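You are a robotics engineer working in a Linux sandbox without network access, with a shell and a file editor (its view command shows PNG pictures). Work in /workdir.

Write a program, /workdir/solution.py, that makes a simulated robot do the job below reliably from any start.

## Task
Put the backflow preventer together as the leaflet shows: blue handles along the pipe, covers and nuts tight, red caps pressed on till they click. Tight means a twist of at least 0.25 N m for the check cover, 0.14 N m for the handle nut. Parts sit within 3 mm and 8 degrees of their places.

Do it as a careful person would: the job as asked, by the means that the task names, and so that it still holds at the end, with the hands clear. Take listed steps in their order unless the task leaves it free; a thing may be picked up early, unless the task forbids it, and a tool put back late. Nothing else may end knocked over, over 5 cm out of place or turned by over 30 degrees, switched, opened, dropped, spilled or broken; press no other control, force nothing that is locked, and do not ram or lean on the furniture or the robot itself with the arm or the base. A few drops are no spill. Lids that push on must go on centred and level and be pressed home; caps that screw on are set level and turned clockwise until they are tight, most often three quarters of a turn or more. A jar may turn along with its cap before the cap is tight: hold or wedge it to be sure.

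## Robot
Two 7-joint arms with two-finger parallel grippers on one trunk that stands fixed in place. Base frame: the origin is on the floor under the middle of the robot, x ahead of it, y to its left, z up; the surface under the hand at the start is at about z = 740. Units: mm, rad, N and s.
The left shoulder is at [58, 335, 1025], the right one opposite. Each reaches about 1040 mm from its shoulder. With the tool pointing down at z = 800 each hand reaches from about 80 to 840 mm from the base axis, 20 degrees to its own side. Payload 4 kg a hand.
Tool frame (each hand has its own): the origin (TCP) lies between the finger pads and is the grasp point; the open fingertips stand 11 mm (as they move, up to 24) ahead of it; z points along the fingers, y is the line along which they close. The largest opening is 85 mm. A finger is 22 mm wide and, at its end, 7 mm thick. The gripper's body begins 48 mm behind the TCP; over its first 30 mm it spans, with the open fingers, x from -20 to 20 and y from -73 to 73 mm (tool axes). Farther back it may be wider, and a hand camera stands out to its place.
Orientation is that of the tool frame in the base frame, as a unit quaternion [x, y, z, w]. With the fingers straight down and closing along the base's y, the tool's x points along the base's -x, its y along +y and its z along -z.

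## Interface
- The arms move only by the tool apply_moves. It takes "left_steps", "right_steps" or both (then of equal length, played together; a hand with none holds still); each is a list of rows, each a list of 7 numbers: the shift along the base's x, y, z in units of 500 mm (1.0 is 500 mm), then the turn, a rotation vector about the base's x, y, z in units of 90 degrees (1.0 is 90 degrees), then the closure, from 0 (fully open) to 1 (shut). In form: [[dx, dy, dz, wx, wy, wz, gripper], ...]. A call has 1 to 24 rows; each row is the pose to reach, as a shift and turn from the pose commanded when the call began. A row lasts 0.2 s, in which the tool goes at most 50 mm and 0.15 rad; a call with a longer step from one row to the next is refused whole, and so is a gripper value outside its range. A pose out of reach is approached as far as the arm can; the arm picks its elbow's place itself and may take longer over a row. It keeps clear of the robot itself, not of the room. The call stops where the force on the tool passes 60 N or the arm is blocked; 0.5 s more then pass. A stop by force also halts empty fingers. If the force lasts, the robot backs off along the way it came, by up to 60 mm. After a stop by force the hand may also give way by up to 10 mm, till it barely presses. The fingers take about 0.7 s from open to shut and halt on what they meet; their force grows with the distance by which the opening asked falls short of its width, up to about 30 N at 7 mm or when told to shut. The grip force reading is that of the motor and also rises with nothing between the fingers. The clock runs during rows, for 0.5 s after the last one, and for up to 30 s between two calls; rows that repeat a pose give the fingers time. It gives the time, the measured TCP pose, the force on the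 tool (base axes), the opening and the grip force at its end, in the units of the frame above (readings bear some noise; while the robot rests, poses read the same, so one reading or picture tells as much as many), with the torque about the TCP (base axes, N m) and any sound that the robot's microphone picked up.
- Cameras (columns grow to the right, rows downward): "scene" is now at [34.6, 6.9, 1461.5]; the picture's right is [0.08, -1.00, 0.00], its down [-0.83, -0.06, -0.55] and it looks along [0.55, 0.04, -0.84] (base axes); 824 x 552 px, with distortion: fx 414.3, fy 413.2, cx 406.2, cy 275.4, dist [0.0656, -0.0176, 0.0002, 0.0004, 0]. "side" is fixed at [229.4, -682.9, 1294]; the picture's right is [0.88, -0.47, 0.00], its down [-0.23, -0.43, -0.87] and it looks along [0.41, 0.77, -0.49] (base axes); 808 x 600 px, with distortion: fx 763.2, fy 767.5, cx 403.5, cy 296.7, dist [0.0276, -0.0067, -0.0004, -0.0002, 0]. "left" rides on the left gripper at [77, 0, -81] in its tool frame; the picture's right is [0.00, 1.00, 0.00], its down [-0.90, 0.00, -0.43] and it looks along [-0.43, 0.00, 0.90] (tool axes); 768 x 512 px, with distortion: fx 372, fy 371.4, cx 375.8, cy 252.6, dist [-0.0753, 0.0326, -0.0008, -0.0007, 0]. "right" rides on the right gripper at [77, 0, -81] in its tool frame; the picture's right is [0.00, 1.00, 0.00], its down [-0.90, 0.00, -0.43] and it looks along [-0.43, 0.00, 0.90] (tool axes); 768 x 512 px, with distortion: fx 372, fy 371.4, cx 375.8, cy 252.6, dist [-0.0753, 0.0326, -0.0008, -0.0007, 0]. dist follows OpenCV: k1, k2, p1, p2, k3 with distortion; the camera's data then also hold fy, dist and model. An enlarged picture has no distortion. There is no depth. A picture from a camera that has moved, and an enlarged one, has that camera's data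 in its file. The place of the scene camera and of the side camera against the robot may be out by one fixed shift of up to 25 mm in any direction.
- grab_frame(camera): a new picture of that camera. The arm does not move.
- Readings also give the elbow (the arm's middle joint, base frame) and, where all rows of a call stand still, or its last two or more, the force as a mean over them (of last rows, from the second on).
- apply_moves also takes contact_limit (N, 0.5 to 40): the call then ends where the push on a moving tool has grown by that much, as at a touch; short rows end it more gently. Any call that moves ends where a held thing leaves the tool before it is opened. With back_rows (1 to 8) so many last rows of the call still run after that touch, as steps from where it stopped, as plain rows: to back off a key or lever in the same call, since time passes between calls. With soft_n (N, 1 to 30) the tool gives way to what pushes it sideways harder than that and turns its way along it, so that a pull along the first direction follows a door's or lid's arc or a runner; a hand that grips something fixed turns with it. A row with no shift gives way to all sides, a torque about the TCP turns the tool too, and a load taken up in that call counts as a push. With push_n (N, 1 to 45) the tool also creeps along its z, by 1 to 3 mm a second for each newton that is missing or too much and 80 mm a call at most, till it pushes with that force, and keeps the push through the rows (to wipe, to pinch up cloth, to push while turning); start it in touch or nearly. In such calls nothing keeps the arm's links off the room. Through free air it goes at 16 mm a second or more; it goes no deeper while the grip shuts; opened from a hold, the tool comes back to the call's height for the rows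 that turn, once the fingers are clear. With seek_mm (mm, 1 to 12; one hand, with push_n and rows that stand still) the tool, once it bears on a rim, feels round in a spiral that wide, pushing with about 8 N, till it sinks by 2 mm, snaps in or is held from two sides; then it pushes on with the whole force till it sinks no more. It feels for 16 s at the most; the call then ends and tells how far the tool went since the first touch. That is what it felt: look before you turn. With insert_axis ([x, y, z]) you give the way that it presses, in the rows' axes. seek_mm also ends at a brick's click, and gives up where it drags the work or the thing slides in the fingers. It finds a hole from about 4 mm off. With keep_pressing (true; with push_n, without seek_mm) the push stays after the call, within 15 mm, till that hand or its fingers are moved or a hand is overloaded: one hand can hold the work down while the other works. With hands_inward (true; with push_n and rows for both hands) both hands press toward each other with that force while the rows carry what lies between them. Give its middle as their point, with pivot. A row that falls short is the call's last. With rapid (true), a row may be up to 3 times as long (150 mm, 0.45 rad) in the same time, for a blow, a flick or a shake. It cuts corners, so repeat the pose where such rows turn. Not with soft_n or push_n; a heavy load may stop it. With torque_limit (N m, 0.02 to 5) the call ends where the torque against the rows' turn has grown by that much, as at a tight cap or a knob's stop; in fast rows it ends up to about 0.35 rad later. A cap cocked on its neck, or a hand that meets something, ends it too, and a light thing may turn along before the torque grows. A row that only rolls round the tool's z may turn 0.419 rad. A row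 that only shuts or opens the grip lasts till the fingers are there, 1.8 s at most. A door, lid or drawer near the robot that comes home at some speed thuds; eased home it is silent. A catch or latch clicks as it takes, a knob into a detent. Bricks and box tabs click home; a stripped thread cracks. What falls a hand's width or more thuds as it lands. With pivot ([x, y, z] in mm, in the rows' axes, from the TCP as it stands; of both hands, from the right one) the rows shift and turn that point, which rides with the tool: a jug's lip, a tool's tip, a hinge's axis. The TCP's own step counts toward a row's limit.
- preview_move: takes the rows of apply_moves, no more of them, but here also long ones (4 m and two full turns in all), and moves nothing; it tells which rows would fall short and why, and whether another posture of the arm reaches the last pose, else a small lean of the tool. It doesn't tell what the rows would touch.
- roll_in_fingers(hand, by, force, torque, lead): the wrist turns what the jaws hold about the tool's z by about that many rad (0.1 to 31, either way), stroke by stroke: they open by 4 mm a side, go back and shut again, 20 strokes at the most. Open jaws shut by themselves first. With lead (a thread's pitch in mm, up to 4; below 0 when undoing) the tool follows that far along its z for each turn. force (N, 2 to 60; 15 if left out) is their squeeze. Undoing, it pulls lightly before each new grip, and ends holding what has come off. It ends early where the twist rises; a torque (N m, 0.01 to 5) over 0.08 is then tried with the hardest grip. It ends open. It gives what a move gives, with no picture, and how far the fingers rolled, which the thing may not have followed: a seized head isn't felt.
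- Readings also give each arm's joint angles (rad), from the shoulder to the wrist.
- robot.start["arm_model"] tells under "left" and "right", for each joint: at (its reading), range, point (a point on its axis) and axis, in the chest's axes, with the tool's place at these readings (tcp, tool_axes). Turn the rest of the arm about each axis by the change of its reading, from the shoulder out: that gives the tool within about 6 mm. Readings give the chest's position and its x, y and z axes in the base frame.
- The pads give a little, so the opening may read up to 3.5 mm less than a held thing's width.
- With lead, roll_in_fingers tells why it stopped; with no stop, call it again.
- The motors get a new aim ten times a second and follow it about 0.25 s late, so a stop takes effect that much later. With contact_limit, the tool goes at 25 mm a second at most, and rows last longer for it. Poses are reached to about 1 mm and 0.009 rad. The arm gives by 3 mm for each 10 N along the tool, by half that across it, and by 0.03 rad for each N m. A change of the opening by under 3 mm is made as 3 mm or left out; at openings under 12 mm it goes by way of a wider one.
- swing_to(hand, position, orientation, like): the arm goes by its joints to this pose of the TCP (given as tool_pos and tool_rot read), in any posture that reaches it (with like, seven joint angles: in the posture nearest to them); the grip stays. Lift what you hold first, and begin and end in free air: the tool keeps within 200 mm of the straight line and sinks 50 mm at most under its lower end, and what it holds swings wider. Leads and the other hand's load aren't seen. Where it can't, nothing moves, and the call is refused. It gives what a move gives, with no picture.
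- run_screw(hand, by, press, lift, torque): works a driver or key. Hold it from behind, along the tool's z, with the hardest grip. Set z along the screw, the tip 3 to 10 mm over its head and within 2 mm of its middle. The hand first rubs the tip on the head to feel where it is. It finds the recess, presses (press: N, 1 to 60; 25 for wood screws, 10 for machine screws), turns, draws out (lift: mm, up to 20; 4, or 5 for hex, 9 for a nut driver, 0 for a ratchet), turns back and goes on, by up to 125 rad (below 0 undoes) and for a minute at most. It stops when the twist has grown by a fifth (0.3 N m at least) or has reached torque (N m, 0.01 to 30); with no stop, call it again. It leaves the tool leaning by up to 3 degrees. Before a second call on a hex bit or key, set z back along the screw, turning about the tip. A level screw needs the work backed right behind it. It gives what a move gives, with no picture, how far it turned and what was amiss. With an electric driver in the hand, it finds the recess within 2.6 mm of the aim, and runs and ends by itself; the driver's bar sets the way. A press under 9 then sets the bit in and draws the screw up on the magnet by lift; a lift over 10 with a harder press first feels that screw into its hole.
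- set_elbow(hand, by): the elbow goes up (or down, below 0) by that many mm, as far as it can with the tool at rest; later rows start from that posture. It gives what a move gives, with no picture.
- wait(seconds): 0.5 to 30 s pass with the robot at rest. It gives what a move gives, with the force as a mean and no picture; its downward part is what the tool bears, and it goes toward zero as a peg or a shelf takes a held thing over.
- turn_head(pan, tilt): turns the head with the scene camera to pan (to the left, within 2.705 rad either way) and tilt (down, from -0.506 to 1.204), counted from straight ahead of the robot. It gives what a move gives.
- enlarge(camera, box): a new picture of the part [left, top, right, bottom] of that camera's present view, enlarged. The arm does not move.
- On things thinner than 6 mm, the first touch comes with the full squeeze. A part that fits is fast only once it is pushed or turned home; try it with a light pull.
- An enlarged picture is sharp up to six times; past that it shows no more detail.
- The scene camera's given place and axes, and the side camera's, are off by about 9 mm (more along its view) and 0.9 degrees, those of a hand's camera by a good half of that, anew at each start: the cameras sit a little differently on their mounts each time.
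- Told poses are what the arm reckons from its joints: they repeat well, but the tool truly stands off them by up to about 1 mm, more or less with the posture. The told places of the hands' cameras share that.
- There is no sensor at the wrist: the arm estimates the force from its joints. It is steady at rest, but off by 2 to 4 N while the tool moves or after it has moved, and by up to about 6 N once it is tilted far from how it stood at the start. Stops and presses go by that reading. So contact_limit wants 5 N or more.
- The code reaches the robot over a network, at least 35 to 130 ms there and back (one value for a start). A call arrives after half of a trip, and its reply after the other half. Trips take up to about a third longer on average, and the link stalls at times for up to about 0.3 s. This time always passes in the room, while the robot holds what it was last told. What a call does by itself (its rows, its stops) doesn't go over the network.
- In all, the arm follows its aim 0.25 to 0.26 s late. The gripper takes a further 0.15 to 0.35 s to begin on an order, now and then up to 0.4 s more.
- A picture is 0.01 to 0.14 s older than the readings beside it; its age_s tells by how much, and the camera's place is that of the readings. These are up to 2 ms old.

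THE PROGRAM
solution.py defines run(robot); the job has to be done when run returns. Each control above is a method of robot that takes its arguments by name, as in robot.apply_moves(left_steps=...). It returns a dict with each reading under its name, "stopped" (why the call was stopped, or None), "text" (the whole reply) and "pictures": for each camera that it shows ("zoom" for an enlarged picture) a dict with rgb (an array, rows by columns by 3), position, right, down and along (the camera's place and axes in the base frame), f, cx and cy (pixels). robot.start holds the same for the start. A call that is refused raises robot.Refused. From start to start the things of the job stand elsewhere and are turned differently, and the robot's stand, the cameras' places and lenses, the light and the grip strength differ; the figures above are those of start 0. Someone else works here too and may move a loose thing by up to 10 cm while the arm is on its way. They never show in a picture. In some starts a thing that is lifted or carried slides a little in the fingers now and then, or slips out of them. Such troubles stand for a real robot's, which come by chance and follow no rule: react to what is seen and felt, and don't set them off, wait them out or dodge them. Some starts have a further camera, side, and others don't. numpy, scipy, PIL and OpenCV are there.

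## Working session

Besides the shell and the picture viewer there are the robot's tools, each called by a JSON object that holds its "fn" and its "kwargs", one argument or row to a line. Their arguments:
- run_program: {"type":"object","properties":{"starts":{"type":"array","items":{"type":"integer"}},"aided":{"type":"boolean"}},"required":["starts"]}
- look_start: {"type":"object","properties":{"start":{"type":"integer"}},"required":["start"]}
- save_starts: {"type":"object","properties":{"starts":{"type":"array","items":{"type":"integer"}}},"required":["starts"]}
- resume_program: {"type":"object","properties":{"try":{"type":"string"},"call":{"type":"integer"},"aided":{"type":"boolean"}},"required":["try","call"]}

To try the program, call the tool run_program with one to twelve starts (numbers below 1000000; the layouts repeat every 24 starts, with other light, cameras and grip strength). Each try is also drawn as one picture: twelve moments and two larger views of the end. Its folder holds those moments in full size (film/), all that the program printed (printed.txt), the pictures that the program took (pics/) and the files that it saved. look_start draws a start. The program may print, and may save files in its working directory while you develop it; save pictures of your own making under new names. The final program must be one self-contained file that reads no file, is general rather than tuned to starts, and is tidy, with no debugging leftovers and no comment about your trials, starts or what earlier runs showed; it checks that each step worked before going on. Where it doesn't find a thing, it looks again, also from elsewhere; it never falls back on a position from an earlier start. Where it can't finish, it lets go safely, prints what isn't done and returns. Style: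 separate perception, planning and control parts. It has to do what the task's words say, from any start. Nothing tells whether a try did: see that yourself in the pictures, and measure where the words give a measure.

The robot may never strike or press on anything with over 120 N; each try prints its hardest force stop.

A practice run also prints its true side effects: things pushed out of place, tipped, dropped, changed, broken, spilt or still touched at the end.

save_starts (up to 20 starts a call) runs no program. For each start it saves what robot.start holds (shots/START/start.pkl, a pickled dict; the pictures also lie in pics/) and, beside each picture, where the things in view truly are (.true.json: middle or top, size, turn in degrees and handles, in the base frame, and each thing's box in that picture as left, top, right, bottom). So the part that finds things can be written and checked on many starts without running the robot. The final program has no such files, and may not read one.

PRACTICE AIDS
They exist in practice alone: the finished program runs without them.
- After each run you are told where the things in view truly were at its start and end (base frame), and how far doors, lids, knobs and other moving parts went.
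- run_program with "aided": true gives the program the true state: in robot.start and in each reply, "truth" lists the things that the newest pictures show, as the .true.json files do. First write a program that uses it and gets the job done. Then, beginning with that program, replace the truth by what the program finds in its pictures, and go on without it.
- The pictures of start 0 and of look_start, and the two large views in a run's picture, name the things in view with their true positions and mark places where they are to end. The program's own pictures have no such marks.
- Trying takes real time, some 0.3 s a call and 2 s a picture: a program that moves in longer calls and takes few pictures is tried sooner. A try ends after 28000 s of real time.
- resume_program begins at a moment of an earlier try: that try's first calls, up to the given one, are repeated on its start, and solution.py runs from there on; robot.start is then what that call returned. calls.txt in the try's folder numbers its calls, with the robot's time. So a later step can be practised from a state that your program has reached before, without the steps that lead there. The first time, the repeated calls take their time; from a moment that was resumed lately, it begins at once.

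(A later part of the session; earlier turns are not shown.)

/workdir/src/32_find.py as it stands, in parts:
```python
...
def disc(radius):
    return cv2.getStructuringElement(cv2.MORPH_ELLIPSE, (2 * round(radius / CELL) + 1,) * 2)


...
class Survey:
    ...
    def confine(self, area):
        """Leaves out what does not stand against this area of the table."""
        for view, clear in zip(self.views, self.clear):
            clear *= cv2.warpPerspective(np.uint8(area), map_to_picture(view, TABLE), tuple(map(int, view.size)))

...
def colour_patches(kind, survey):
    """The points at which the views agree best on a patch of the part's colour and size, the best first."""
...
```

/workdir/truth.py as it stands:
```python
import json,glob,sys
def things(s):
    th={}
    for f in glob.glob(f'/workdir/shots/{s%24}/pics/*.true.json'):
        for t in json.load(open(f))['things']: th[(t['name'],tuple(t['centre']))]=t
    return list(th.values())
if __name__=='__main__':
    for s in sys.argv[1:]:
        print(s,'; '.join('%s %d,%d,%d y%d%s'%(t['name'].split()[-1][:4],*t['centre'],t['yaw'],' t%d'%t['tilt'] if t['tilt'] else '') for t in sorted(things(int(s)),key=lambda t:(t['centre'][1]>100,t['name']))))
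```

```bash
cd /workdir && cat src/30_vision.py src/32_find.py
```

```text
# ======================================================================================
# Perception: pictures, and fitting shapes to their edges
# ======================================================================================

CAMERA_PITCH = np.radians(25.5)
CAMERA_MOUNT = pose((77, 0, -81), turn(-CAMERA_PITCH * Y) @ turn(np.pi / 2 * UP))
STANCE_ERROR = 0.35


def tints(rgb):
    """For each pixel the logarithms of red over green, of blue over green, and of the brightness."""
    red, green, blue = cv2.split(cv2.log(cv2.GaussianBlur(np.float32(rgb), (0, 0), 0.8) + 6))
    return red - green, blue - green, (red + green + blue) / 3


def table_tint(rgb):
    """The commonest green in a picture, which tells the camera's colour cast."""
    samples, tint = np.dstack(tints(rgb)[:2])[::4, ::4].reshape(-1, 2), np.array([-0.15, -0.17])
    for width in (0.12, 0.1, 0.07, 0.05, 0.04, 0.04):
        tint = np.average(samples, 0, np.exp(-0.5 * ((samples - tint) ** 2).sum(1) / width ** 2) + 1e-12)
    return tint


def likeness(name, red, blue, light):
    """How much each pixel has the colour of this thing, from its tints against the table's."""
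    if name == "table":
        return rise(np.hypot(red - 0.02, blue + 0.015), 0.13, 0.08)
    if name == "wood":
        return rise(np.hypot(red - 0.36, (blue + 0.28) / 1.3), 0.21, 0.13)
    if name == "plate":
        return rise(np.hypot(red - 0.04, blue - 0.22), 0.15, 0.09) * rise(light, 0.1, -0.1)
    if name == "cap":
        return rise(red + 0.8 * blue, 0.45, 0.75)
    if name == "handle":
        return rise(blue - red, 0.3, 0.55)
    if name == "poppet":
        return rise(-blue - 1.6 * red, -0.15, 0.1) * rise(-blue, 0.25, 0.45)
    if name == "cover":
        return rise(red - blue, 0.7, 0.95) * rise(-blue - 1.6 * red, 0.05, -0.15) * rise(red + 0.8 * blue, 0.5, 0.3)
    grey = rise(blue + 0.75 * red, 0.0, 0.18) * rise(red, 0.04, 0.1) * rise(red, 0.55, 0.4)
    if name == "gasket":
        return grey * rise(light, -0.3, -0.6)
    if name == "seat":
        return grey * rise(blue, -0.15, -0.05) * rise(light, -0.7, -0.3)
    return grey * rise(blue, -0.3, -0.05)


class View:
    """A hand camera's picture without distortion, and where it was taken from."""

    def __init__(self, picture, tool, mount, tint, opening):
        self.focal = np.array([picture["f"], picture.get("fy", picture["f"])], float)
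        self.centre = np.array([picture["cx"], picture["cy"]], float)
        self.rgb = np.asarray(picture["rgb"])
        if picture.get("dist") is not None:
            matrix = np.array([[self.focal[0], 0, self.centre[0]], [0, self.focal[1], self.centre[1]], [0, 0, 1]])
            self.rgb = cv2.undistort(self.rgb, matrix, np.array(picture["dist"], float))
        self.size = np.array(self.rgb.shape[1::-1])
        self.tool, self.mount, self.tint, self.fingers = tool, mount, tint, fingers_shape(opening)
        self.layers = []

    @property
    def pose(self):
        return self.tool @ self.mount

    @property
    def eye(self):
        return self.pose[:3, 3]

    @cached_property
    def colours(self):
        """The picture's tints against the table's. Warm colours that are overexposed get their red back."""
        red, blue, light = tints(self.rgb)
        red, blue = red - np.float32(self.tint[0]), blue - np.float32(self.tint[1])
        red[(self.rgb[..., 0] > 250) & (blue < -0.08) & (red < 0.3)] = 0.3
        table = np.hypot(red, blue) < 0.06
        return red, blue, light - (np.median(light[table]) if table.mean() > 0.05 else np.median(light) - 0.15)

    def clear_of(self, solids=()):
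        """1 where the picture shows neither the fingers nor one of these solids, else 0."""
        mask = np.ones(self.rgb.shape[:2], np.uint8)
        for shape, where in [(self.fingers, self.tool), *solids]:
            corners = np.clip(self.project(apply(where, shape.vertices)), -2e4, 2e4).round().astype(np.int32)
            for face in corners[shape.faces[shape.facing(apply(inverse(where), self.eye))]]:
                cv2.fillConvexPoly(mask, face, 0)
        return cv2.erode(mask, np.ones((5, 5)), borderValue=0).astype(np.float32)

    def pixels(self, local):
        return local[..., :2] / np.maximum(local[..., 2:], 1.0) * self.focal + self.centre

    def project(self, points):
        return self.pixels(apply(inverse(self.pose), points))

    def scale(self, point):
        """Pixels for each mm at this point."""
        return self.focal[0] / max(apply(inverse(self.pose), point)[2], 20.0)

    def shows(self, points):
        """Which of the points are in the picture and not behind the fingers."""
        pixels = self.project(points)
        inside = (pixels > 4).all(1) & (pixels < self.size - 5).all(1)
        return inside & ~self.fingers.hides(self.mount[:3, 3], apply(inverse(self.tool), points))

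    def layer(self, depth):
        """The smoothed picture, halved so many times."""
        while len(self.layers) <= depth:
            self.layers.append(cv2.pyrDown(self.layers[-1]) if self.layers
                               else cv2.GaussianBlur(self.rgb.astype(np.float32), (0, 0), 0.8))
        return self.layers[depth]

    def edges_across(self, pixels, normals, reach):
        """The strongest edges that cross short lines: their offsets in pixels, weights and pixel size."""
        depth = int(np.clip(np.ceil(np.log2(reach / 9)), 0, 3))
        steps = np.arange(-np.ceil(reach / 2 ** depth) - 2, np.ceil(reach / 2 ** depth) + 3)
        line = pixels[:, None] / 2 ** depth + steps[:, None] * normals[:, None]
        profile = 0
        for aside in (-2, 0, 2):
            where = (line + aside * normals[:, None, ::-1] * (1, -1)).astype(np.float32)
            profile += cv2.remap(self.layer(depth), where, None, cv2.INTER_LINEAR, borderMode=cv2.BORDER_REPLICATE) / 3
        slope = np.linalg.norm(profile[:, 2:] - profile[:, :-2], axis=2) / 2
        a, b, c = slope[:, :-2], slope[:, 1:-1], slope[:, 2:]
        strength = np.where((b > a) & (b >= c), b, 0)
        offset = steps[2:-2] + np.clip(0.5 * (a - c) / np.minimum(a - 2 * b + c, -1e-6), -0.5, 0.5)
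        best = np.argsort(-strength, 1)[:, :4]
        strength = np.take_along_axis(strength, best, 1) ** 2
        return np.take_along_axis(offset, best, 1) * 2 ** depth, strength / (strength + 30), 2 ** depth


@dataclass
class Fit:
    pose: np.ndarray
    match: float = 0.0              # the share of the outline that lies on edges in the pictures
    outline: float = 0.0            # how many points of outline were looked at
    mount_error: tuple = (0.0,) * 6


def edge_evidence(shape, where, view, camera, reach, hiders):
    """For points on the shape's outline: how its shift and turn, and the camera's, move each across
    its edge, and the picture's edges near it. All are in pixels of the layer that was searched."""
    eye, scale = camera[:3, 3], view.scale(where[:3, 3])
    spacing = max(5.0, 0.6 * reach * scale) / view.focal[0]
    local, along = shape.on_edges(*shape.outline(apply(inverse(where), eye), spacing))
    points, along = apply(where, local), along @ where[:3, :3].T
    keep = view.shows(points)
    for other, its_pose in hiders:
        keep &= ~other.hides(apply(inverse(its_pose), eye), apply(inverse(its_pose), points))
    if keep.sum() < 4:
        return None
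    points, seen, along = points[keep], apply(inverse(camera), points[keep]), along[keep] @ camera[:3, :3]
    pixels = view.pixels(seen)
    normals = unit(view.pixels(seen + 0.01 * along) - pixels)[:, ::-1] * (1, -1)
    offsets, weights, size = view.edges_across(pixels, normals, max(reach * scale, 3.0))
    pull = np.c_[normals * view.focal, -(normals * (pixels - view.centre)).sum(1)] / seen[:, 2:] / size
    outer = pull @ camera[:3, :3].T
    return (np.c_[outer, np.cross(points - where[:3, 3], outer)], -np.c_[pull, np.cross(seen, pull)],
            offsets / size, weights)


def fit_shape(shape, guess, views, doubt, reaches, hiders=(), stance=STANCE_ERROR, mount_doubt=None):
    """Moves the shape till its edges lie on the pictures' edges.

    doubt is how far the guess may be out (six standard deviations, or their covariance); reaches are the
    distances at which edges are sought, pass by pass. The tool may stand off each told pose by stance.
    With mount_doubt, the camera's seat on the hand is fitted too."""
    stations = [tuple(view.tool[:3, 3]) for view in views]
    slots = [12 + 3 * list(dict.fromkeys(stations)).index(station) for station in stations]
    spread = np.full(max(slots) + 3, max(stance, 1e-6))
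    spread[6:12] = 1e-6 if mount_doubt is None else mount_doubt
    prior = np.diag(spread ** -2.0)
    prior[:6, :6] = np.linalg.inv(doubt if np.ndim(doubt) == 2 else np.diag(np.square(doubt)))
    state, match = np.zeros(len(spread)), 0.0
    for reach in reaches:
        rows = []
        for view, slot in zip(views, slots):
            camera = shifted(view.pose, state[slot:slot + 3]) @ nudged(np.eye(4), state[6:12])
            evidence = edge_evidence(shape, nudged(guess, state[:6]), view, camera, reach, hiders)
            if evidence:
                slope = np.zeros((len(evidence[0]), len(state)))
                slope[:, :6], slope[:, 6:12], slope[:, slot:slot + 3] = *evidence[:2], -evidence[0][:, :3]
                rows.append((slope, *evidence[2:]))
        if not rows:
            return Fit(guess)
        slope, offsets, weights = map(np.concatenate, zip(*rows))
        step = np.zeros(len(state))
        for width in np.geomspace(max(np.abs(offsets).max() / 2, 1.0), 1.0, 7):
            share = weights * np.exp(-0.5 * ((offsets - (slope @ step)[:, None]) / width) ** 2)
            total = share.sum(1)
            trust = total / (total + 0.15) / (2 * width) ** 2
            step = np.linalg.solve(slope.T @ (slope * trust[:, None]) + prior,
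                                   slope.T @ (trust * (share * offsets).sum(1) / (total + 1e-9)) - prior @ state)
        state, match = state + step, float(share.max(1).mean())
    return Fit(nudged(guess, state[:6]), match, len(offsets), state[6:12])


# ======================================================================================
# Perception: maps of the table, and finding the body and the parts
# ======================================================================================

CELL, MAP_CORNER, MAP_SHAPE = 2.0, np.array([180.0, -680.0]), (420, 760)


def cells(points):
    """The map's row and column under each point."""
    index = np.clip(np.rint((points[..., :2] - MAP_CORNER) / CELL), 0, np.array(MAP_SHAPE) - 1).astype(np.intp)
    return index[..., 0], index[..., 1]


def cell_points(rows, columns, height):
    return np.stack([MAP_CORNER[0] + CELL * rows, MAP_CORNER[1] + CELL * columns, height + 0 * rows], -1)


def disc(radius):
    return cv2.getStructuringElement(cv2.MORPH_ELLIPSE, (2 * round(radius / CELL) + 1,) * 2)


def map_to_picture(view, height):
    """The homography from the map, at this height, to the view's pixels."""
    plane = np.array([[0, CELL, MAP_CORNER[0]], [CELL, 0, MAP_CORNER[1]], [0, 0, height], [0, 0, 1]])
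    return np.c_[np.diag([*view.focal, 1])[:, :2], [*view.centre, 1]] @ inverse(view.pose)[:3] @ plane


def from_above(view, image, height):
    """An image of the view laid onto the map, as if all in it were at this height."""
    return cv2.warpPerspective(image, map_to_picture(view, height), MAP_SHAPE[::-1],
                               flags=cv2.INTER_LINEAR | cv2.WARP_INVERSE_MAP)


class Survey:
    """Views of the table, with what is already known in them left out."""

    def __init__(self, views, known=()):
        self.views, self.known, self.clear = views, list(known), [view.clear_of(known) for view in views]

    def leave_out(self, solids):
        self.known += solids
        self.clear = [clear * view.clear_of(solids) for view, clear in zip(self.views, self.clear)]

    def confine(self, area):
        """Leaves out what does not stand against this area of the table."""
        for view, clear in zip(self.views, self.clear):
            clear *= cv2.warpPerspective(np.uint8(area), map_to_picture(view, TABLE), tuple(map(int, view.size)))

    def showing(self, point, count):
        """The nearest views that show the point and what is round it."""
        around = point + 15 * np.array([X, Y, -X, -Y])
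        views = [view for view, clear in zip(self.views, self.clear) if view.shows(around).all()
                 and clear[tuple(np.int32(view.project(around).T[::-1]))].any()]
        return sorted(views, key=lambda view: length(view.eye - point))[:count]

    def images(self, *names):
        return [clear * np.minimum(sum(likeness(name, *view.colours) for name in names), 1)
                for view, clear in zip(self.views, self.clear)]

    def laid(self, images, height):
        return np.array([from_above(view, image, height) for view, image in zip(self.views, images)])

    def agreed(self, images, height):
        """The mean of the images over the views that show each cell at this height."""
        return self.laid(images, height).sum(0) / (self.laid(self.clear, height).sum(0) + 0.3)


def stamp(heights, shape, where):
    """Raises a map of heights to a solid's upper faces."""
    points = apply(where, shape.vertices)
    faces = shape.faces[shape.normals @ where[2, :3] > 0.01]
    tops, layer = points[faces, 2].max(1), np.zeros_like(heights)
    corners = np.rint((points[:, 1::-1] - MAP_CORNER[::-1]) / CELL).astype(np.int32)
    for k in np.argsort(tops):
        cv2.fillConvexPoly(layer, corners[faces[k]], float(tops[k]))
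    np.maximum(heights, layer, out=heights)


@dataclass
class Ground:
    """The fixed things: the heights of table, boards and whatever is large; where the table is, and where bare."""
    heights: np.ndarray
    top: np.ndarray
    bare: np.ndarray


def hull(points):
    """The map of the convex hull of these (column, row) cells."""
    return cv2.fillConvexPoly(np.zeros(MAP_SHAPE, np.uint8), cv2.convexHull(np.int32(points)), 1) > 0


def opened(image, radius):
    """The map without what is narrower than a disc of this radius."""
    return cv2.morphologyEx(np.float32(image), cv2.MORPH_OPEN, disc(radius))


def map_ground(survey, body):
    """A cell is as high as the lowest point over it through which table, board or cloth was seen."""
    table, plate = survey.images("table"), np.zeros(MAP_SHAPE, np.float32)
    stamp(plate, block((-172, -72, 0), (172, 72, 1)), body)
    green = opened(survey.agreed(table, TABLE) > 0.5, 8) > 0
    corners = np.argwhere(green)[:, ::-1]
    top, room = hull(corners), hull(np.vstack([corners, corners * (1, 0)]))
    patches, _ = ndimage.label(opened((survey.agreed(survey.images("wood"), BOARD) > 0.5) & top & (plate == 0), 8))
    boards = np.zeros(MAP_SHAPE, bool)
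    for patch in np.flatnonzero(np.bincount(patches.ravel()) * CELL ** 2 > 8000)[1:]:
        boards |= hull(np.argwhere(patches == patch)[:, ::-1])
    cloth = cv2.dilate(opened(survey.agreed(survey.images("cap"), CLOTH - 30) > 0.4, 15), disc(30)) > 0
    lowest = np.float32(np.select([boards | (plate > 0) | ~top, cloth], [TABLE, CLOTH], TALL))
    bare, beside = np.zeros(MAP_SHAPE, bool), cv2.dilate(np.uint8(green), disc(30)) & top
    for view, seen in zip(survey.views, survey.laid(table, TABLE) * beside > 0.8):
        bare |= seen
        eye = (view.eye[1::-1] - MAP_CORNER[::-1]) / CELL
        for height in np.arange(TABLE, min(TALL, view.eye[2] - 50), 15):
            shrink = (view.eye[2] - height) / (view.eye[2] - TABLE)
            through = cv2.warpAffine(np.uint8(seen & green | boards), np.c_[shrink * np.eye(2), (1 - shrink) * eye],
                                     MAP_SHAPE[::-1]) > 0
            lowest[through] = np.minimum(lowest[through], height)
    lowest[bare] = TABLE
    large = np.minimum(lowest, cv2.dilate(opened(cv2.morphologyEx(lowest, cv2.MORPH_CLOSE, disc(4)), 40), disc(20)))
    return Ground(np.float32(np.select([~room, boards], [TALL, BOARD], large)), top, bare & ~boards)


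def find_body(survey, mount_doubt=None):
    """Finds the plate by its colour, then fits the body to it either way round."""
    plate = survey.agreed(survey.images("plate"), TABLE + 10)[::2, ::2]
    offsets = np.moveaxis(np.mgrid[-48:49, -48:49], 0, -1) * 2 * CELL
    guesses = []
    for yaw in np.radians(np.arange(0, 180, 3)):
        along, across = np.abs(offsets @ level(yaw)[:2]), np.abs(offsets @ level(yaw + np.pi / 2)[:2])
        inside = (along < 160) & (across < 60)
        score = cv2.filter2D(plate, -1, np.float32(inside) * 2 - ((along < 176) & (across < 76)),
                             borderType=cv2.BORDER_CONSTANT)
        guesses.append((score.max(), yaw, np.unravel_index(score.argmax(), score.shape)))
    _, yaw, (row, column) = max(guesses)
    middle = cell_points(2 * row, 2 * column, TABLE)
    views = survey.showing(middle, 3)
    return max((fit_shape(BODY, pose(middle, turn(a * UP)), views, [10, 10, 0.1, 1e-3, 1e-3, 0.08], [12, 8, 5, 3, 2],
                          stance=STANCE_ERROR if mount_doubt is None else 3.0, mount_doubt=mount_doubt)
                for a in (yaw, yaw + np.pi)), key=lambda fit: fit.match)


def colour_patches(kind, survey):
    """The points at which the views agree best on a patch of the part's colour and size, the best first."""
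    images, size = survey.images(kind.name), np.hypot(*kind.shape.vertices[:, :2].T).max()
    heights, scores = TABLE + kind.middle[2] + np.arange(0, 21, 5), []
    for height in heights:
        colour = survey.agreed(images, height) ** 1.5
        scores.append(cv2.filter2D(colour - opened(colour, size + 4), -1, disc(size) / disc(size).sum()))
    best = np.max(scores, 0)
    while best.max() > 0.04:
        row, column = np.unravel_index(best.argmax(), MAP_SHAPE)
        yield cell_points(row, column, heights[np.argmax([score[row, column] for score in scores])])
        cv2.circle(best, (int(column), int(row)), round(1.4 * kind.radius / CELL), 0, -1)


SIGHT_LINES = sphere(np.radians(12))


@lru_cache(None)
def templates(kind):
    """The attitudes in which a part is sought; and, for each line of sight, points of its outline,
    their directions, and points of its surface, all about its middle."""
    axes = [axis for axis in sphere(np.radians(15)) if axis[2] > -1e-6 or not kind.two_way]
    spins = np.arange(0, kind.spin - 1e-6, np.radians(15)) if kind.spin else [0.0]
    attitudes = np.array([swing(UP, axis) @ turn(spin * UP) for axis in axes for spin in spins])
    shape, looks = kind.shape.at(-kind.middle), []
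    for eye in SIGHT_LINES * 250:
        edge, share = shape.outline(eye, kind.radius / 250 / 12)
        chosen = np.linspace(0, len(edge), 64, False).astype(int)
        looks.append((*shape.on_edges(edge[chosen], share[chosen]), shape.surface(eye, 24)))
    return (attitudes, *map(np.array, zip(*looks)))


def template_scores(kind, view, near, offsets, pixel):
    """How well the view bears out the part in each attitude, with its middle at each offset from near."""
    attitudes, *looks = templates(kind)
    distance = length(view.eye - near)
    frame = swing(view.pose[:3, 2], near - view.eye) @ view.pose[:3, :3]

    def flat(points):
        local = points @ frame
        return local[..., :2] * distance / (distance + local[..., 2:]) / pixel

    shifts = np.rint(flat(offsets)).astype(int)
    play = np.abs(shifts).max()
    half = play + int(1.15 * kind.radius / pixel) + 2
    grid = np.moveaxis(np.mgrid[-half:half + 1, -half:half + 1], 0, -1)
    where = view.project(near + grid * pixel @ frame[:, :2].T).astype(np.float32)
    depth = int(np.clip(np.log2(1.3 * pixel * view.scale(near)), 0, 3))
    patch = cv2.remap(view.layer(depth), where / 2 ** depth, None, cv2.INTER_LINEAR)
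    slopes = np.gradient(patch, axis=(0, 1))
    tensor = ((slopes[0] + 1j * slopes[1]) ** 2).sum(2)
    channels = [abs(tensor) / (abs(tensor) + 120) * np.cos(np.angle(tensor) / 2 - k * np.pi / 8) ** 6 for k in range(8)]
    channels.append(likeness(kind.name, *(cv2.remap(tint, where, None, cv2.INTER_LINEAR) for tint in view.colours)))
    shown = view.shows((near + grid * pixel @ frame[:, :2].T).reshape(-1, 3)).reshape(grid.shape[:2])
    windows = np.lib.stride_tricks.sliding_window_view(np.float32(np.where(shown, channels, 0.3)),
                                                       (2 * play + 1,) * 2, (1, 2))
    line = np.argmax((view.eye - near) @ attitudes @ SIGHT_LINES.T, 1)
    outline, along, surface = (look[line] @ attitudes.transpose(0, 2, 1) for look in looks)
    along = along @ frame
    channel = np.rint(np.arctan2(-along[..., 0], along[..., 1]) / (np.pi / 8)).astype(int) % 8
    total = 0
    for points, channel, weight in ((outline, channel, 1.0), (surface, np.full(surface.shape[:2], 8), 0.5)):
        index = np.rint(flat(points)).astype(int) + half - play
        total += weight * sum(windows[channel[:, k], index[:, k, 0], index[:, k, 1]]
                              for k in range(points.shape[1])) / points.shape[1]
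    return total[:, shifts[:, 0] + play, shifts[:, 1] + play]


def standing_out(part, views):
    """How much more of the part's colour the views show inside its outline than just outside."""
    gains = [0.0]
    for view in views:
        corners, rim = view.project(apply(part.pose, part.kind.shape.vertices)), 5 * view.scale(part.middle)
        low = np.int32(np.clip(corners.min(0) - rim, 0, view.size - 1))
        high = np.int32(np.clip(corners.max(0) + rim, low + 1, view.size))
        colour = likeness(part.kind.name, *(tint[low[1]:high[1], low[0]:high[0]] for tint in view.colours))
        outside = np.ones(colour.shape, np.uint8)
        for face in np.int32(np.rint(corners - low))[part.kind.shape.faces]:
            cv2.fillConvexPoly(outside, face, 0)
        away = cv2.distanceTransform(outside, cv2.DIST_L2, 3) / rim
        inner, outer = colour[away == 0], colour[(away > 0.25) & (away < 1)]
        if len(inner) and len(outer):
            gains.append(inner.mean() - outer.mean())
    return max(float(np.sum(gains)) / (len(views) + 0.3), 0.0)


def recognise(kind, views, near, within, hiders=()):
    """The pose, with its middle within so many mm of near, in which the part explains the views best."""
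    pixel = max(kind.radius / 16, 0.7)
    steps = np.arange(-round(within / pixel), round(within / pixel) + 1) * pixel
    offsets = np.array(list(itertools.product(steps, steps, steps[::2])))
    attitudes = templates(kind)[0]
    scores = sum(template_scores(kind, view, near, offsets, pixel) for view in views)
    lowest = (attitudes[:, 2] @ (kind.shape.vertices - kind.middle).T).min(1)
    scores[lowest[:, None] + offsets[:, 2] + near[2] < TABLE - 3] = 0
    best, axes = scores.max(1), attitudes[:, :, 2]
    chosen = [np.argmax(best * (axes[:, 2] > 0.999))]
    for _ in range(5):
        chosen.append(np.argmax(best))
        alike = axes @ axes[chosen[-1]]
        best = best * ((np.abs(alike) if kind.two_way else alike) < 0.93)
    finest = 2.5 / max(view.scale(near) for view in views)
    found = []
    for rank, k in enumerate(chosen):
        guess = pose(near + offsets[scores[k].argmax()], attitudes[k])
        lean = 0.15 if rank else 1e-3
        fit = fit_shape(kind.shape.at(-kind.middle), guess, views, [3, 3, 3, lean, lean, 0.15],
                        np.geomspace(2.5 * pixel, min(finest, pixel), 5), hiders)
        part = Part(kind, fit.pose @ pose(-kind.middle), fit.match)
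        found.append(((fit.match - 0.15) * fit.outline ** 0.5 * (0.3 + standing_out(part, views))
                      * (1.0 if rank else 1.08), rank, part))
    return max(found)[2]


def find_parts(survey, ground, wanted, dismissed):
    """The likeliest so many parts of each kind. Kinds that are easily told come first and are then left out.
    A part counts for less where a closer look has found none before."""
    tall = (ground.heights > BOARD) & (cv2.dilate(ground.heights, disc(60)) > CLOTH + 40)
    survey.confine(cv2.erode(np.uint8(ground.top & ~tall), disc(6)))
    parts = []
    for kind in (COVER, HANDLE, POPPET, CAP, SEAT, GASKET, SPRING, NUT):
        rated = []
        for point in itertools.islice(colour_patches(kind, survey), wanted[kind] and wanted[kind] + 6):
            views = survey.showing(point, 4)
            if views:
                part = recognise(kind, views, point, 10, survey.known[:1])
                doubts = sum(old.kind is kind and length(old.middle - part.middle) < 15 for old in dismissed)
                rated.append((part.match * (0.3 + standing_out(part, views)) * 0.75 ** doubts, part))
        chosen = []
        for rating, part in sorted(rated, key=lambda pair: -pair[0]):
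            part.rating = rating  #DEV
            if rating > 0.25 and all(length(other.middle - part.middle) > kind.radius for other in chosen):
                chosen.append(part)
        find_parts.extra[kind] = chosen[wanted[kind]:]  #DEV
        parts += chosen[:wanted[kind]]
        survey.leave_out([part.solid for part in chosen[:wanted[kind]]])
    return parts
find_parts.extra = {}  #DEV
```

```bash
cd /workdir && cat src/40_arm.py src/60_hand.py; cat dv.py t_inv.py mk.sh
```

```text
# ======================================================================================
# Planning: what an arm can reach, and by which way
# ======================================================================================

DOWN = np.diag([-1.0, 1.0, -1.0])


def tool_rot(yaw, lean=(0, 0, 0)):
    """The tool turned by yaw from its resting orientation, then leant by a horizontal rotation vector."""
    return turn(lean) @ turn(yaw * UP) @ DOWN


def yaw_and_lean(rot):
    lean = rotvec_of(swing(-UP, rot[:, 2])) if rot[2, 2] > -1 + 1e-10 else np.zeros(3)
    return heading((turn(-lean) @ rot @ DOWN)[:, 0]), lean


class Reach:
    """A shoulder-elbow-wrist model of one arm, with the elbow up."""

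    def __init__(self, model, chest):
        point = np.array(model["point"])
        self.shoulder = point[1] + chest
        self.upper, self.fore = length(point[3] - point[1]), length(point[5] - point[3])
        self.hand = length(model["tcp"] - point[5])
        self.roll_sign = -np.sign(np.dot(model["axis"][6], np.array(model["tool_axes"])[2]))
        self.bend_limit = model["range"][5][1]

    def wrist(self, tool):
        return tool[:3, 3] - self.hand * tool[:3, 2]

    def azimuth(self, point):
        return heading(point - self.shoulder)

    def elbow(self, tool):
        line = self.wrist(tool) - self.shoulder
        span, along = length(line), unit(line)
        near = min((span ** 2 + self.upper ** 2 - self.fore ** 2) / (2 * span), self.upper)
        return self.shoulder + near * along + np.sqrt(self.upper ** 2 - near ** 2) * unit(UP - along[2] * along)

    def spare(self, tool):
        """How far, in mm, the pose is from being out of reach; below zero if it is."""
        span = length(self.wrist(tool) - self.shoulder)
        bend = angle_between(self.wrist(tool) - self.elbow(tool), tool[:3, 2])
        return min(self.upper + self.fore - 12 - span, span - 270, (self.bend_limit - 0.08 - bend) * 200)

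    def twist(self, tool):
        """The last joint's angle: zero with the camera on the far side, growing with yaw."""
        across = np.cross(level(self.azimuth(self.wrist(tool))), UP)
        hinge = np.cross(tool[:3, 2], unit(self.wrist(tool) - self.elbow(tool)))
        hinge = hinge * np.sign(hinge @ across) + 0.1 * across
        return float(np.arctan2(hinge @ tool[:3, 0], hinge @ tool[:3, 1])) * -1

    def way(self, start, goal, twist_now, step, turn_step):
        """Poses from start to goal that turn the way round which the last joint allows."""
        (yaw0, lean0), (yaw1, lean1) = yaw_and_lean(start[:3, :3]), yaw_and_lean(goal[:3, :3])
        by = wrap(yaw1 - yaw0)
        twist = twist_now + wrap(self.twist(start) - twist_now)
        swung = wrap(self.azimuth(self.wrist(goal)) - self.azimuth(self.wrist(start)))
        if abs(twist + by - swung) > np.pi + 0.15 * (abs(by) < 0.5):
            by -= 2 * np.pi * np.sign(twist + by - swung)
        count = int(np.ceil(max(length(goal[:3, 3] - start[:3, 3]) / step,
                                np.hypot(by, length(lean1 - lean0)) / turn_step, 1)))
        return [pose(start[:3, 3] + (goal[:3, 3] - start[:3, 3]) * t,
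                     tool_rot(yaw0 + by * t, lean0 + (lean1 - lean0) * t))
                for t in np.arange(1, count + 1) / count]


# ======================================================================================
# Control: one hand
# ======================================================================================

class Setback(Exception):
    """A step did not go as planned; it may be tried again."""


class Link:
    """The robot's controls, with its latest readings."""

    def __init__(self, robot):
        self.robot, self.readings = robot, robot.start

    def call(self, control, **arguments):
        try:
            reply = getattr(self.robot, control)(**arguments)
        except self.robot.Refused as refusal:
            raise Setback(f"{control} was refused: {refusal}") from refusal
        if "left_tool_pos" in reply:
            self.readings = reply
        trace(self, control, arguments, reply)  #DEV
        return reply


class Hand:
    """Moves one arm and its gripper, and keeps track of the pose last commanded."""

    def __init__(self, link, side):
        self.link, self.side = link, side
        start = link.robot.start
        self.reach = Reach(start["arm_model"][side], np.array(start["chest position"]))
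        self.aim, self.asked = self.pose, min(self.opening, 85.0)
        self.mount, self.lens = CAMERA_MOUNT, start["pictures"][side]

    def reading(self, name):
        return np.array(self.link.readings[f"{self.side}_{name}"], float)

    @property
    def pose(self):
        return pose(self.reading("tool_pos"), Rotation.from_quat(self.reading("tool_rot")).as_matrix())

    @property
    def opening(self):
        return float(self.reading("opening"))

    @property
    def force(self):
        return self.reading("wrist_force")

    @property
    def twist(self):
        return self.reach.roll_sign * self.reading("joint angles")[6]

    def play(self, poses, **options):
        """Runs through the poses, in as few calls as may be. Gives the reply of the last call."""
        while True:
            rows = [np.r_[(p[:3, 3] - self.aim[:3, 3]) / 500,
                          rotvec_of(p[:3, :3] @ self.aim[:3, :3].T) / (np.pi / 2), 1 - self.asked / 85]
                    for p in poses[:24]]
            count = next((k + 1 for k, row in enumerate(rows) if length(row[3:6]) > 1.7), len(rows))
            reply = self.link.call("apply_moves", **options,
                                   **{f"{self.side}_steps": [row.tolist() for row in rows[:count]]})
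            self.aim, poses = poses[count - 1], poses[count:]
            if reply["stopped"] or "out of reach" in reply["text"] or {"push_n", "soft_n"} & set(options):
                self.aim = self.pose
                return reply
            if not poses:
                return reply

    def move(self, *goals, step=40.0, **options):
        """Moves through the goals in straight lines and comes to rest at the last."""
        poses, twist = [self.aim], self.twist
        for goal in goals:
            way = self.reach.way(poses[-1], goal, twist, step, 0.125)
            for p in way:
                twist += wrap(self.reach.twist(p) - twist)
            poses += way
        reply = self.play(poses[1:] + [goals[-1]] * 2, **options)
        if reply["stopped"] or "out of reach" in reply["text"]:
            raise Setback(reply["stopped"] or "a pose was out of reach")
        if length(self.pose[:3, 3] - self.aim[:3, 3]) > 1.0 and not options:
            self.aim = self.pose
            self.play(self.reach.way(self.aim, goals[-1], self.twist, 10, 0.1) + [goals[-1]] * 2)
        self.aim = nudged(self.aim, 0.3 * np.r_[self.pose[:3, 3] - self.aim[:3, 3],
                                                rotvec_of(self.pose[:3, :3] @ self.aim[:3, :3].T)])

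    def feel(self, by, limit=6.0, step=2.5):
        """Moves by this shift till something is touched. Tells whether it was."""
        count = min(int(np.ceil(length(by) / step)), 24)
        poses = [shifted(self.aim, np.asarray(by) * k / count) for k in range(1, count + 1)]
        return bool(self.play(poses, contact_limit=limit)["stopped"])

    def grip(self, opening):
        """Drives the fingers to this opening, and gives the one that they reach."""
        self.asked = float(np.clip(opening, 0, 85))
        self.play([self.aim] * 2)
        return self.opening

    def use(self, control, **arguments):
        """Calls one of the robot's own routines for this hand."""
        reply = self.link.call(control, hand=self.side, **arguments)
        self.aim, self.asked = self.pose, min(self.opening, 85.0)
        return reply

    def picture(self, box=None):
        """A view through the hand's camera: the whole of it, or this box of pixels enlarged."""
        if box is None:
            picture = self.link.call("grab_frame", camera=self.side)["pictures"][self.side]
        else:
            picture = self.link.call("enlarge", camera=self.side, box=[int(v) for v in box])["pictures"]["zoom"]
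        keep(self, picture, box)  #DEV
        return View(picture, self.pose, self.mount, self.opening)

    def close_up(self, point, span):
        """An enlarged view, span mm high, round this point."""
        local = apply(inverse(self.pose @ self.mount), point)
        size = np.array(np.shape(self.lens["rgb"])[1::-1])
        half = size / size[1] * np.clip(round(span * self.lens["f"] / local[2] / 4) * 2, size[1] // 12, size[1] // 2)
        middle = np.clip(np.round(local[:2] / local[2] * self.lens["f"] + (self.lens["cx"], self.lens["cy"])),
                         half, size - half)
        return self.picture([*(middle - half), *(middle + half)])
"""development helpers (new core)"""
import pickle, sys, glob, json, time, os
os.environ['OPENBLAS_NUM_THREADS']='1'
import numpy as np, cv2
from mont import mont
for f in sorted(glob.glob('/workdir/src/[1-9]*.py')): exec(compile(open(f).read(),f,'exec'))
np.set_printoptions(precision=2, suppress=True, linewidth=170)
def logview(l,mount=None):
    st,h=l['state'],l['cam']; pic=dict(l['pic'])
    if mount is None: mount=l.get('mount',CAMERA_MOUNT)
    if pic['rgb'].ndim<3: pic['rgb']=np.ascontiguousarray(cv2.imdecode(pic['rgb'],1)[...,::-1])
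    return View(pic,pose(st[h+'_tool_pos'],Rotation.from_quat(st[h+'_tool_rot']).as_matrix()),mount,st[h+'_opening'])
def draw(view,items,scale=1,spacing=5,crop=False):
    im=cv2.resize(view.rgb[...,::-1],None,fx=scale,fy=scale,interpolation=cv2.INTER_CUBIC)
    for k,(shape,T) in enumerate(items):
        e,s=shape.outline(apply(inverse(T),view.pose[:3,3]),spacing/view.focal[0]/scale)
        P=apply(T,shape.on_edges(e,s)[0]); P=P[apply(inverse(view.pose),P)[:,2]>5]
        for u in (view.project(P)+.5)*scale-.5:
            if abs(u).max()<5000: cv2.circle(im,tuple(int(round(v*16)) for v in u),10,[(0,255,0),(255,0,255),(0,255,255),(255,255,0)][k%4],-1,cv2.LINE_AA,4)
    if crop:
        c=view.project(apply(items[0][1],items[0][0].vertices))*scale; lo,hi=c.min(0),c.max(0); m=(lo+hi)/2; r=max((hi-lo)[1],(hi-lo)[0]/1.5)*.58*crop
        im=cv2.warpAffine(im,np.array([[1,0,-m[0]+1.5*r],[0,1,-m[1]+r]])*(150/r),(450,300),flags=cv2.INTER_CUBIC)
    return im
def load(f): return pickle.load(open(f'/workdir/runs/{f}/log.pkl','rb'))
_tint={}
def logview(l,mount=None,tint=None):
    st,h=l['state'],l['cam']; pic=dict(l['pic'])
    if mount is None: mount=l.get('mount',CAMERA_MOUNT)
    if pic['rgb'].ndim<3: pic['rgb']=np.ascontiguousarray(cv2.imdecode(pic['rgb'],1)[...,::-1])
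    if tint is None: tint=l['tint'] if 'tint' in l else table_tint(pic['rgb'])
    return View(pic,pose(st[h+'_tool_pos'],Rotation.from_quat(st[h+'_tool_rot']).as_matrix()),mount,tint,st[h+'_opening'])
KINDS={k.name:k for k in LEAFLET}
def mapim(m,lo=0,hi=1): return cv2.cvtColor(np.uint8(255*rise(np.float32(m),lo,hi))[::-1,::-1],cv2.COLOR_GRAY2BGR)
from dv import *
import truth as T
cal=pickle.load(open('tmp/cal.pkl','rb'))
def world(s):
    L=load(f'022_start{s}'); V=[logview(l,cal[s,l['cam']]) for l in L]
    B=find_body(Survey(V)).pose; S=Survey(V,[(BODY,B)]); return V,B,S,map_ground(S,B)
if __name__=='__main__':
  for s in map(int,sys.argv[1:]):
    V,B,S,g=world(s); t0=time.time()
    P=find_parts(S,g,{k:len(k.places) for k in LEAFLET},[]); out=[]
    for k in LEAFLET:
        th=[t for t in T.things(s) if t['name'].endswith(k.name)]; o=k.name[:4]; hit=0
        for r in [p for p in P if p.kind is k]:
            t=min(th,key=lambda t:length(r.middle-t['centre'])); d=length(r.middle-t['centre']); hit+=d<12; tl=np.degrees(r.tilt)
            o+=' %.2f'%r.rating+(('[d%.0f]'%d if d>3 else '')+('[t%d:%d]'%(tl,t['tilt']) if abs(tl-t['tilt'])>6 else '') if d<12 else '(%d,%d t%d)'%(*r.middle[:2],tl))
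        e=find_parts.extra[k]
        out.append(o+(' MISS' if hit<len(th) else '')+(' >%.2f'%e[0].rating if e else ''))
    print(s,' | '.join(out),round(time.time()-t0),'s',flush=True)
    pickle.dump((B,g.heights,g.bare,[(p.kind.name,p.pose) for p in P]),open(f'tmp/world{s}.pkl','wb'))
#!/bin/bash
cat src/[0-9]*.py "$@" > solution.py; python3 -m py_compile solution.py
```

```bash
cd /workdir && python3 - <<'E'
import re
s=open('src/32_find.py').read()
s=s.replace('''def colour_patches(kind, survey):
    """The points at which the views agree best on a patch of the part's colour and size, the best first."""''','''def colour_patches(kind, survey, area):
    """The points of the area at which the views agree best on a patch of the part's colour and size."""''')
s=s.replace("    best = np.max(scores, 0)\n","    best = np.max(scores, 0) * area\n")
s=s.replace('''    survey.confine(cv2.erode(np.uint8(ground.top & ~tall), disc(6)))
''','''    area = cv2.erode(np.uint8(ground.top & ~tall), disc(12))
''')
s=s.replace("colour_patches(kind, survey), wanted","colour_patches(kind, survey, area), wanted")
a=s.index("    def confine"); b=s.index("    def showing")
s=s[:a]+s[b:]
open('src/32_find.py','w').write(s)
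E
(python3 t_inv.py 24 25 26 27 28 29 > tmp/o1.txt 2>&1 & python3 t_inv.py 30 31 32 33 34 35 > tmp/o2.txt 2>&1; wait); cat tmp/o1.txt tmp/o2.txt
```

```text
24 cap 0.73(809,-282 t0) 0.72 0.70(673,-284 t0) >0.31 | seat 0.68 0.65 >0.32 | popp 0.84 0.71 | spri 0.67 0.66 >0.30 | gask 0.64 0.58 | cove 0.71 0.71 | hand 0.97 0.85 | nut 0.59[t12:0] 0.46 >0.29 12 s
25 cap 0.74 0.72(645,-346 t0) 0.72(716,-286 t0) >0.30 | seat 0.56 0.31(795,-644 t132) MISS >0.26 | popp 0.85 0.80 | spri 0.55 0.38(224,179 t79) MISS >0.32 | gask 0.58 0.54 | cove 0.80 0.64 | hand 0.89 0.83 | nut 0.52 0.50(394,234 t0) MISS >0.37 10 s
26 cap 0.78 0.77(715,-217 t0) 0.71(714,-12 t0) | seat 0.75 0.71 >0.46 | popp 0.89 0.82 | spri 0.71 0.61 >0.41 | gask 0.59 0.50 >0.41 | cove 0.78 0.73 | hand 0.89 0.86 | nut 0.60[t17:0] 0.46(217,162 t87) MISS >0.31 11 s
27 cap 0.77 0.68(806,-226 t0) 0.67(823,-138 t0) | seat 0.61[d4] 0.47 >0.30 | popp 0.81[d4] 0.66 | spri 0.56[d3] 0.54 >0.35 | gask 0.53 0.48 >0.29 | cove 0.72 0.69 | hand 0.80[t6:0] 0.74[d4] | nut 0.49[d3] 0.37[d4] >0.27 11 s
28 cap 0.85(777,-47 t89) 0.76 0.73(760,-88 t0) | seat 0.65 0.48(217,488 t119) MISS >0.47 | popp 0.93 0.71 >0.28 | spri 0.60[d3] 0.31(235,-228 t77) MISS >0.31 | gask 0.56 0.54 >0.33 | cove 0.73 0.72 | hand 0.84 0.76[d4][t73:90] | nut 0.55[d3] 0.54(498,328 t96) MISS >0.44 11 s
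29 cap 0.76(764,-200 t0) 0.74(745,-340 t0) 0.70 >0.29 | seat 0.67 0.62 >0.35 | popp 0.88 0.80 | spri 0.65 0.44 >0.41 | gask 0.57 0.56 | cove 0.70 0.68 | hand 0.84 0.82 | nut 0.56 0.41(215,-59 t88) MISS >0.39 10 s
30 cap 0.76(679,-317 t0) 0.75 0.74(622,-331 t0) >0.32 | seat 0.73 0.66 | popp 0.83 0.79 | spri 0.72 0.55 >0.30 | gask 0.58 0.58 | cove 0.79 0.72 | hand 0.85 0.83 | nut 0.58 0.44(216,31 t91) MISS >0.43 11 s
31 cap 0.73(728,-227 t177) 0.73(755,-373 t0) 0.71 >0.30 | seat 0.63 0.52(218,487 t120) MISS >0.51 | popp 0.84 0.70 | spri 0.59 0.51 >0.42 | gask 0.56 0.52 >0.26 | cove 0.74 0.66 | hand 0.94 0.90 | nut 0.70[t14:0] 0.42(532,-648 t46) MISS >0.39 11 s
32 cap 0.76(678,-12 t0) 0.75(774,-62 t0) 0.70[d4] >0.69 | seat 0.74 0.73 >0.63 | popp 0.91 0.81 | spri 0.68 0.42(218,-73 t91) MISS >0.35 | gask 0.56 0.53 >0.38 | cove 0.79 0.79 | hand 0.90 0.84 | nut 0.58[d3][t16:0] 0.41(572,553 t1) MISS >0.41 11 s
33 cap 0.79 0.78(789,-177 t0) 0.77(792,-380 t0) >0.36 | seat 0.74 0.71 >0.37 | popp 0.87 0.83 | spri 0.70 0.68 >0.32 | gask 0.62 0.60 >0.26 | cove 0.80 0.74 | hand 0.93 0.80 | nut 0.51 0.45[d3][t28:0] >0.30 11 s
34 cap 0.76(719,-124 t0) 0.74(611,-266 t0) 0.73 >0.27 | seat 0.66 0.55 >0.49 | popp 0.84 0.82 | spri 0.63 0.33(220,174 t79) MISS >0.32 | gask 0.57 0.54 >0.33 | cove 0.81 0.64 | hand 0.90 0.89 | nut 0.60 0.42(215,-58 t88) MISS >0.37 10 s
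35 cap 0.77(788,-213 t0) 0.75 0.72(728,-223 t0) | seat 0.67 0.67 >0.26 | popp 0.79 0.78 | spri 0.61[d4] 0.43[d4][t58:90] >0.32 | gask 0.55 0.50 >0.27 | cove 0.76 0.72 | hand 0.85 0.81 | nut 0.66[t14:0] 0.41[d5] >0.32 10 s
```

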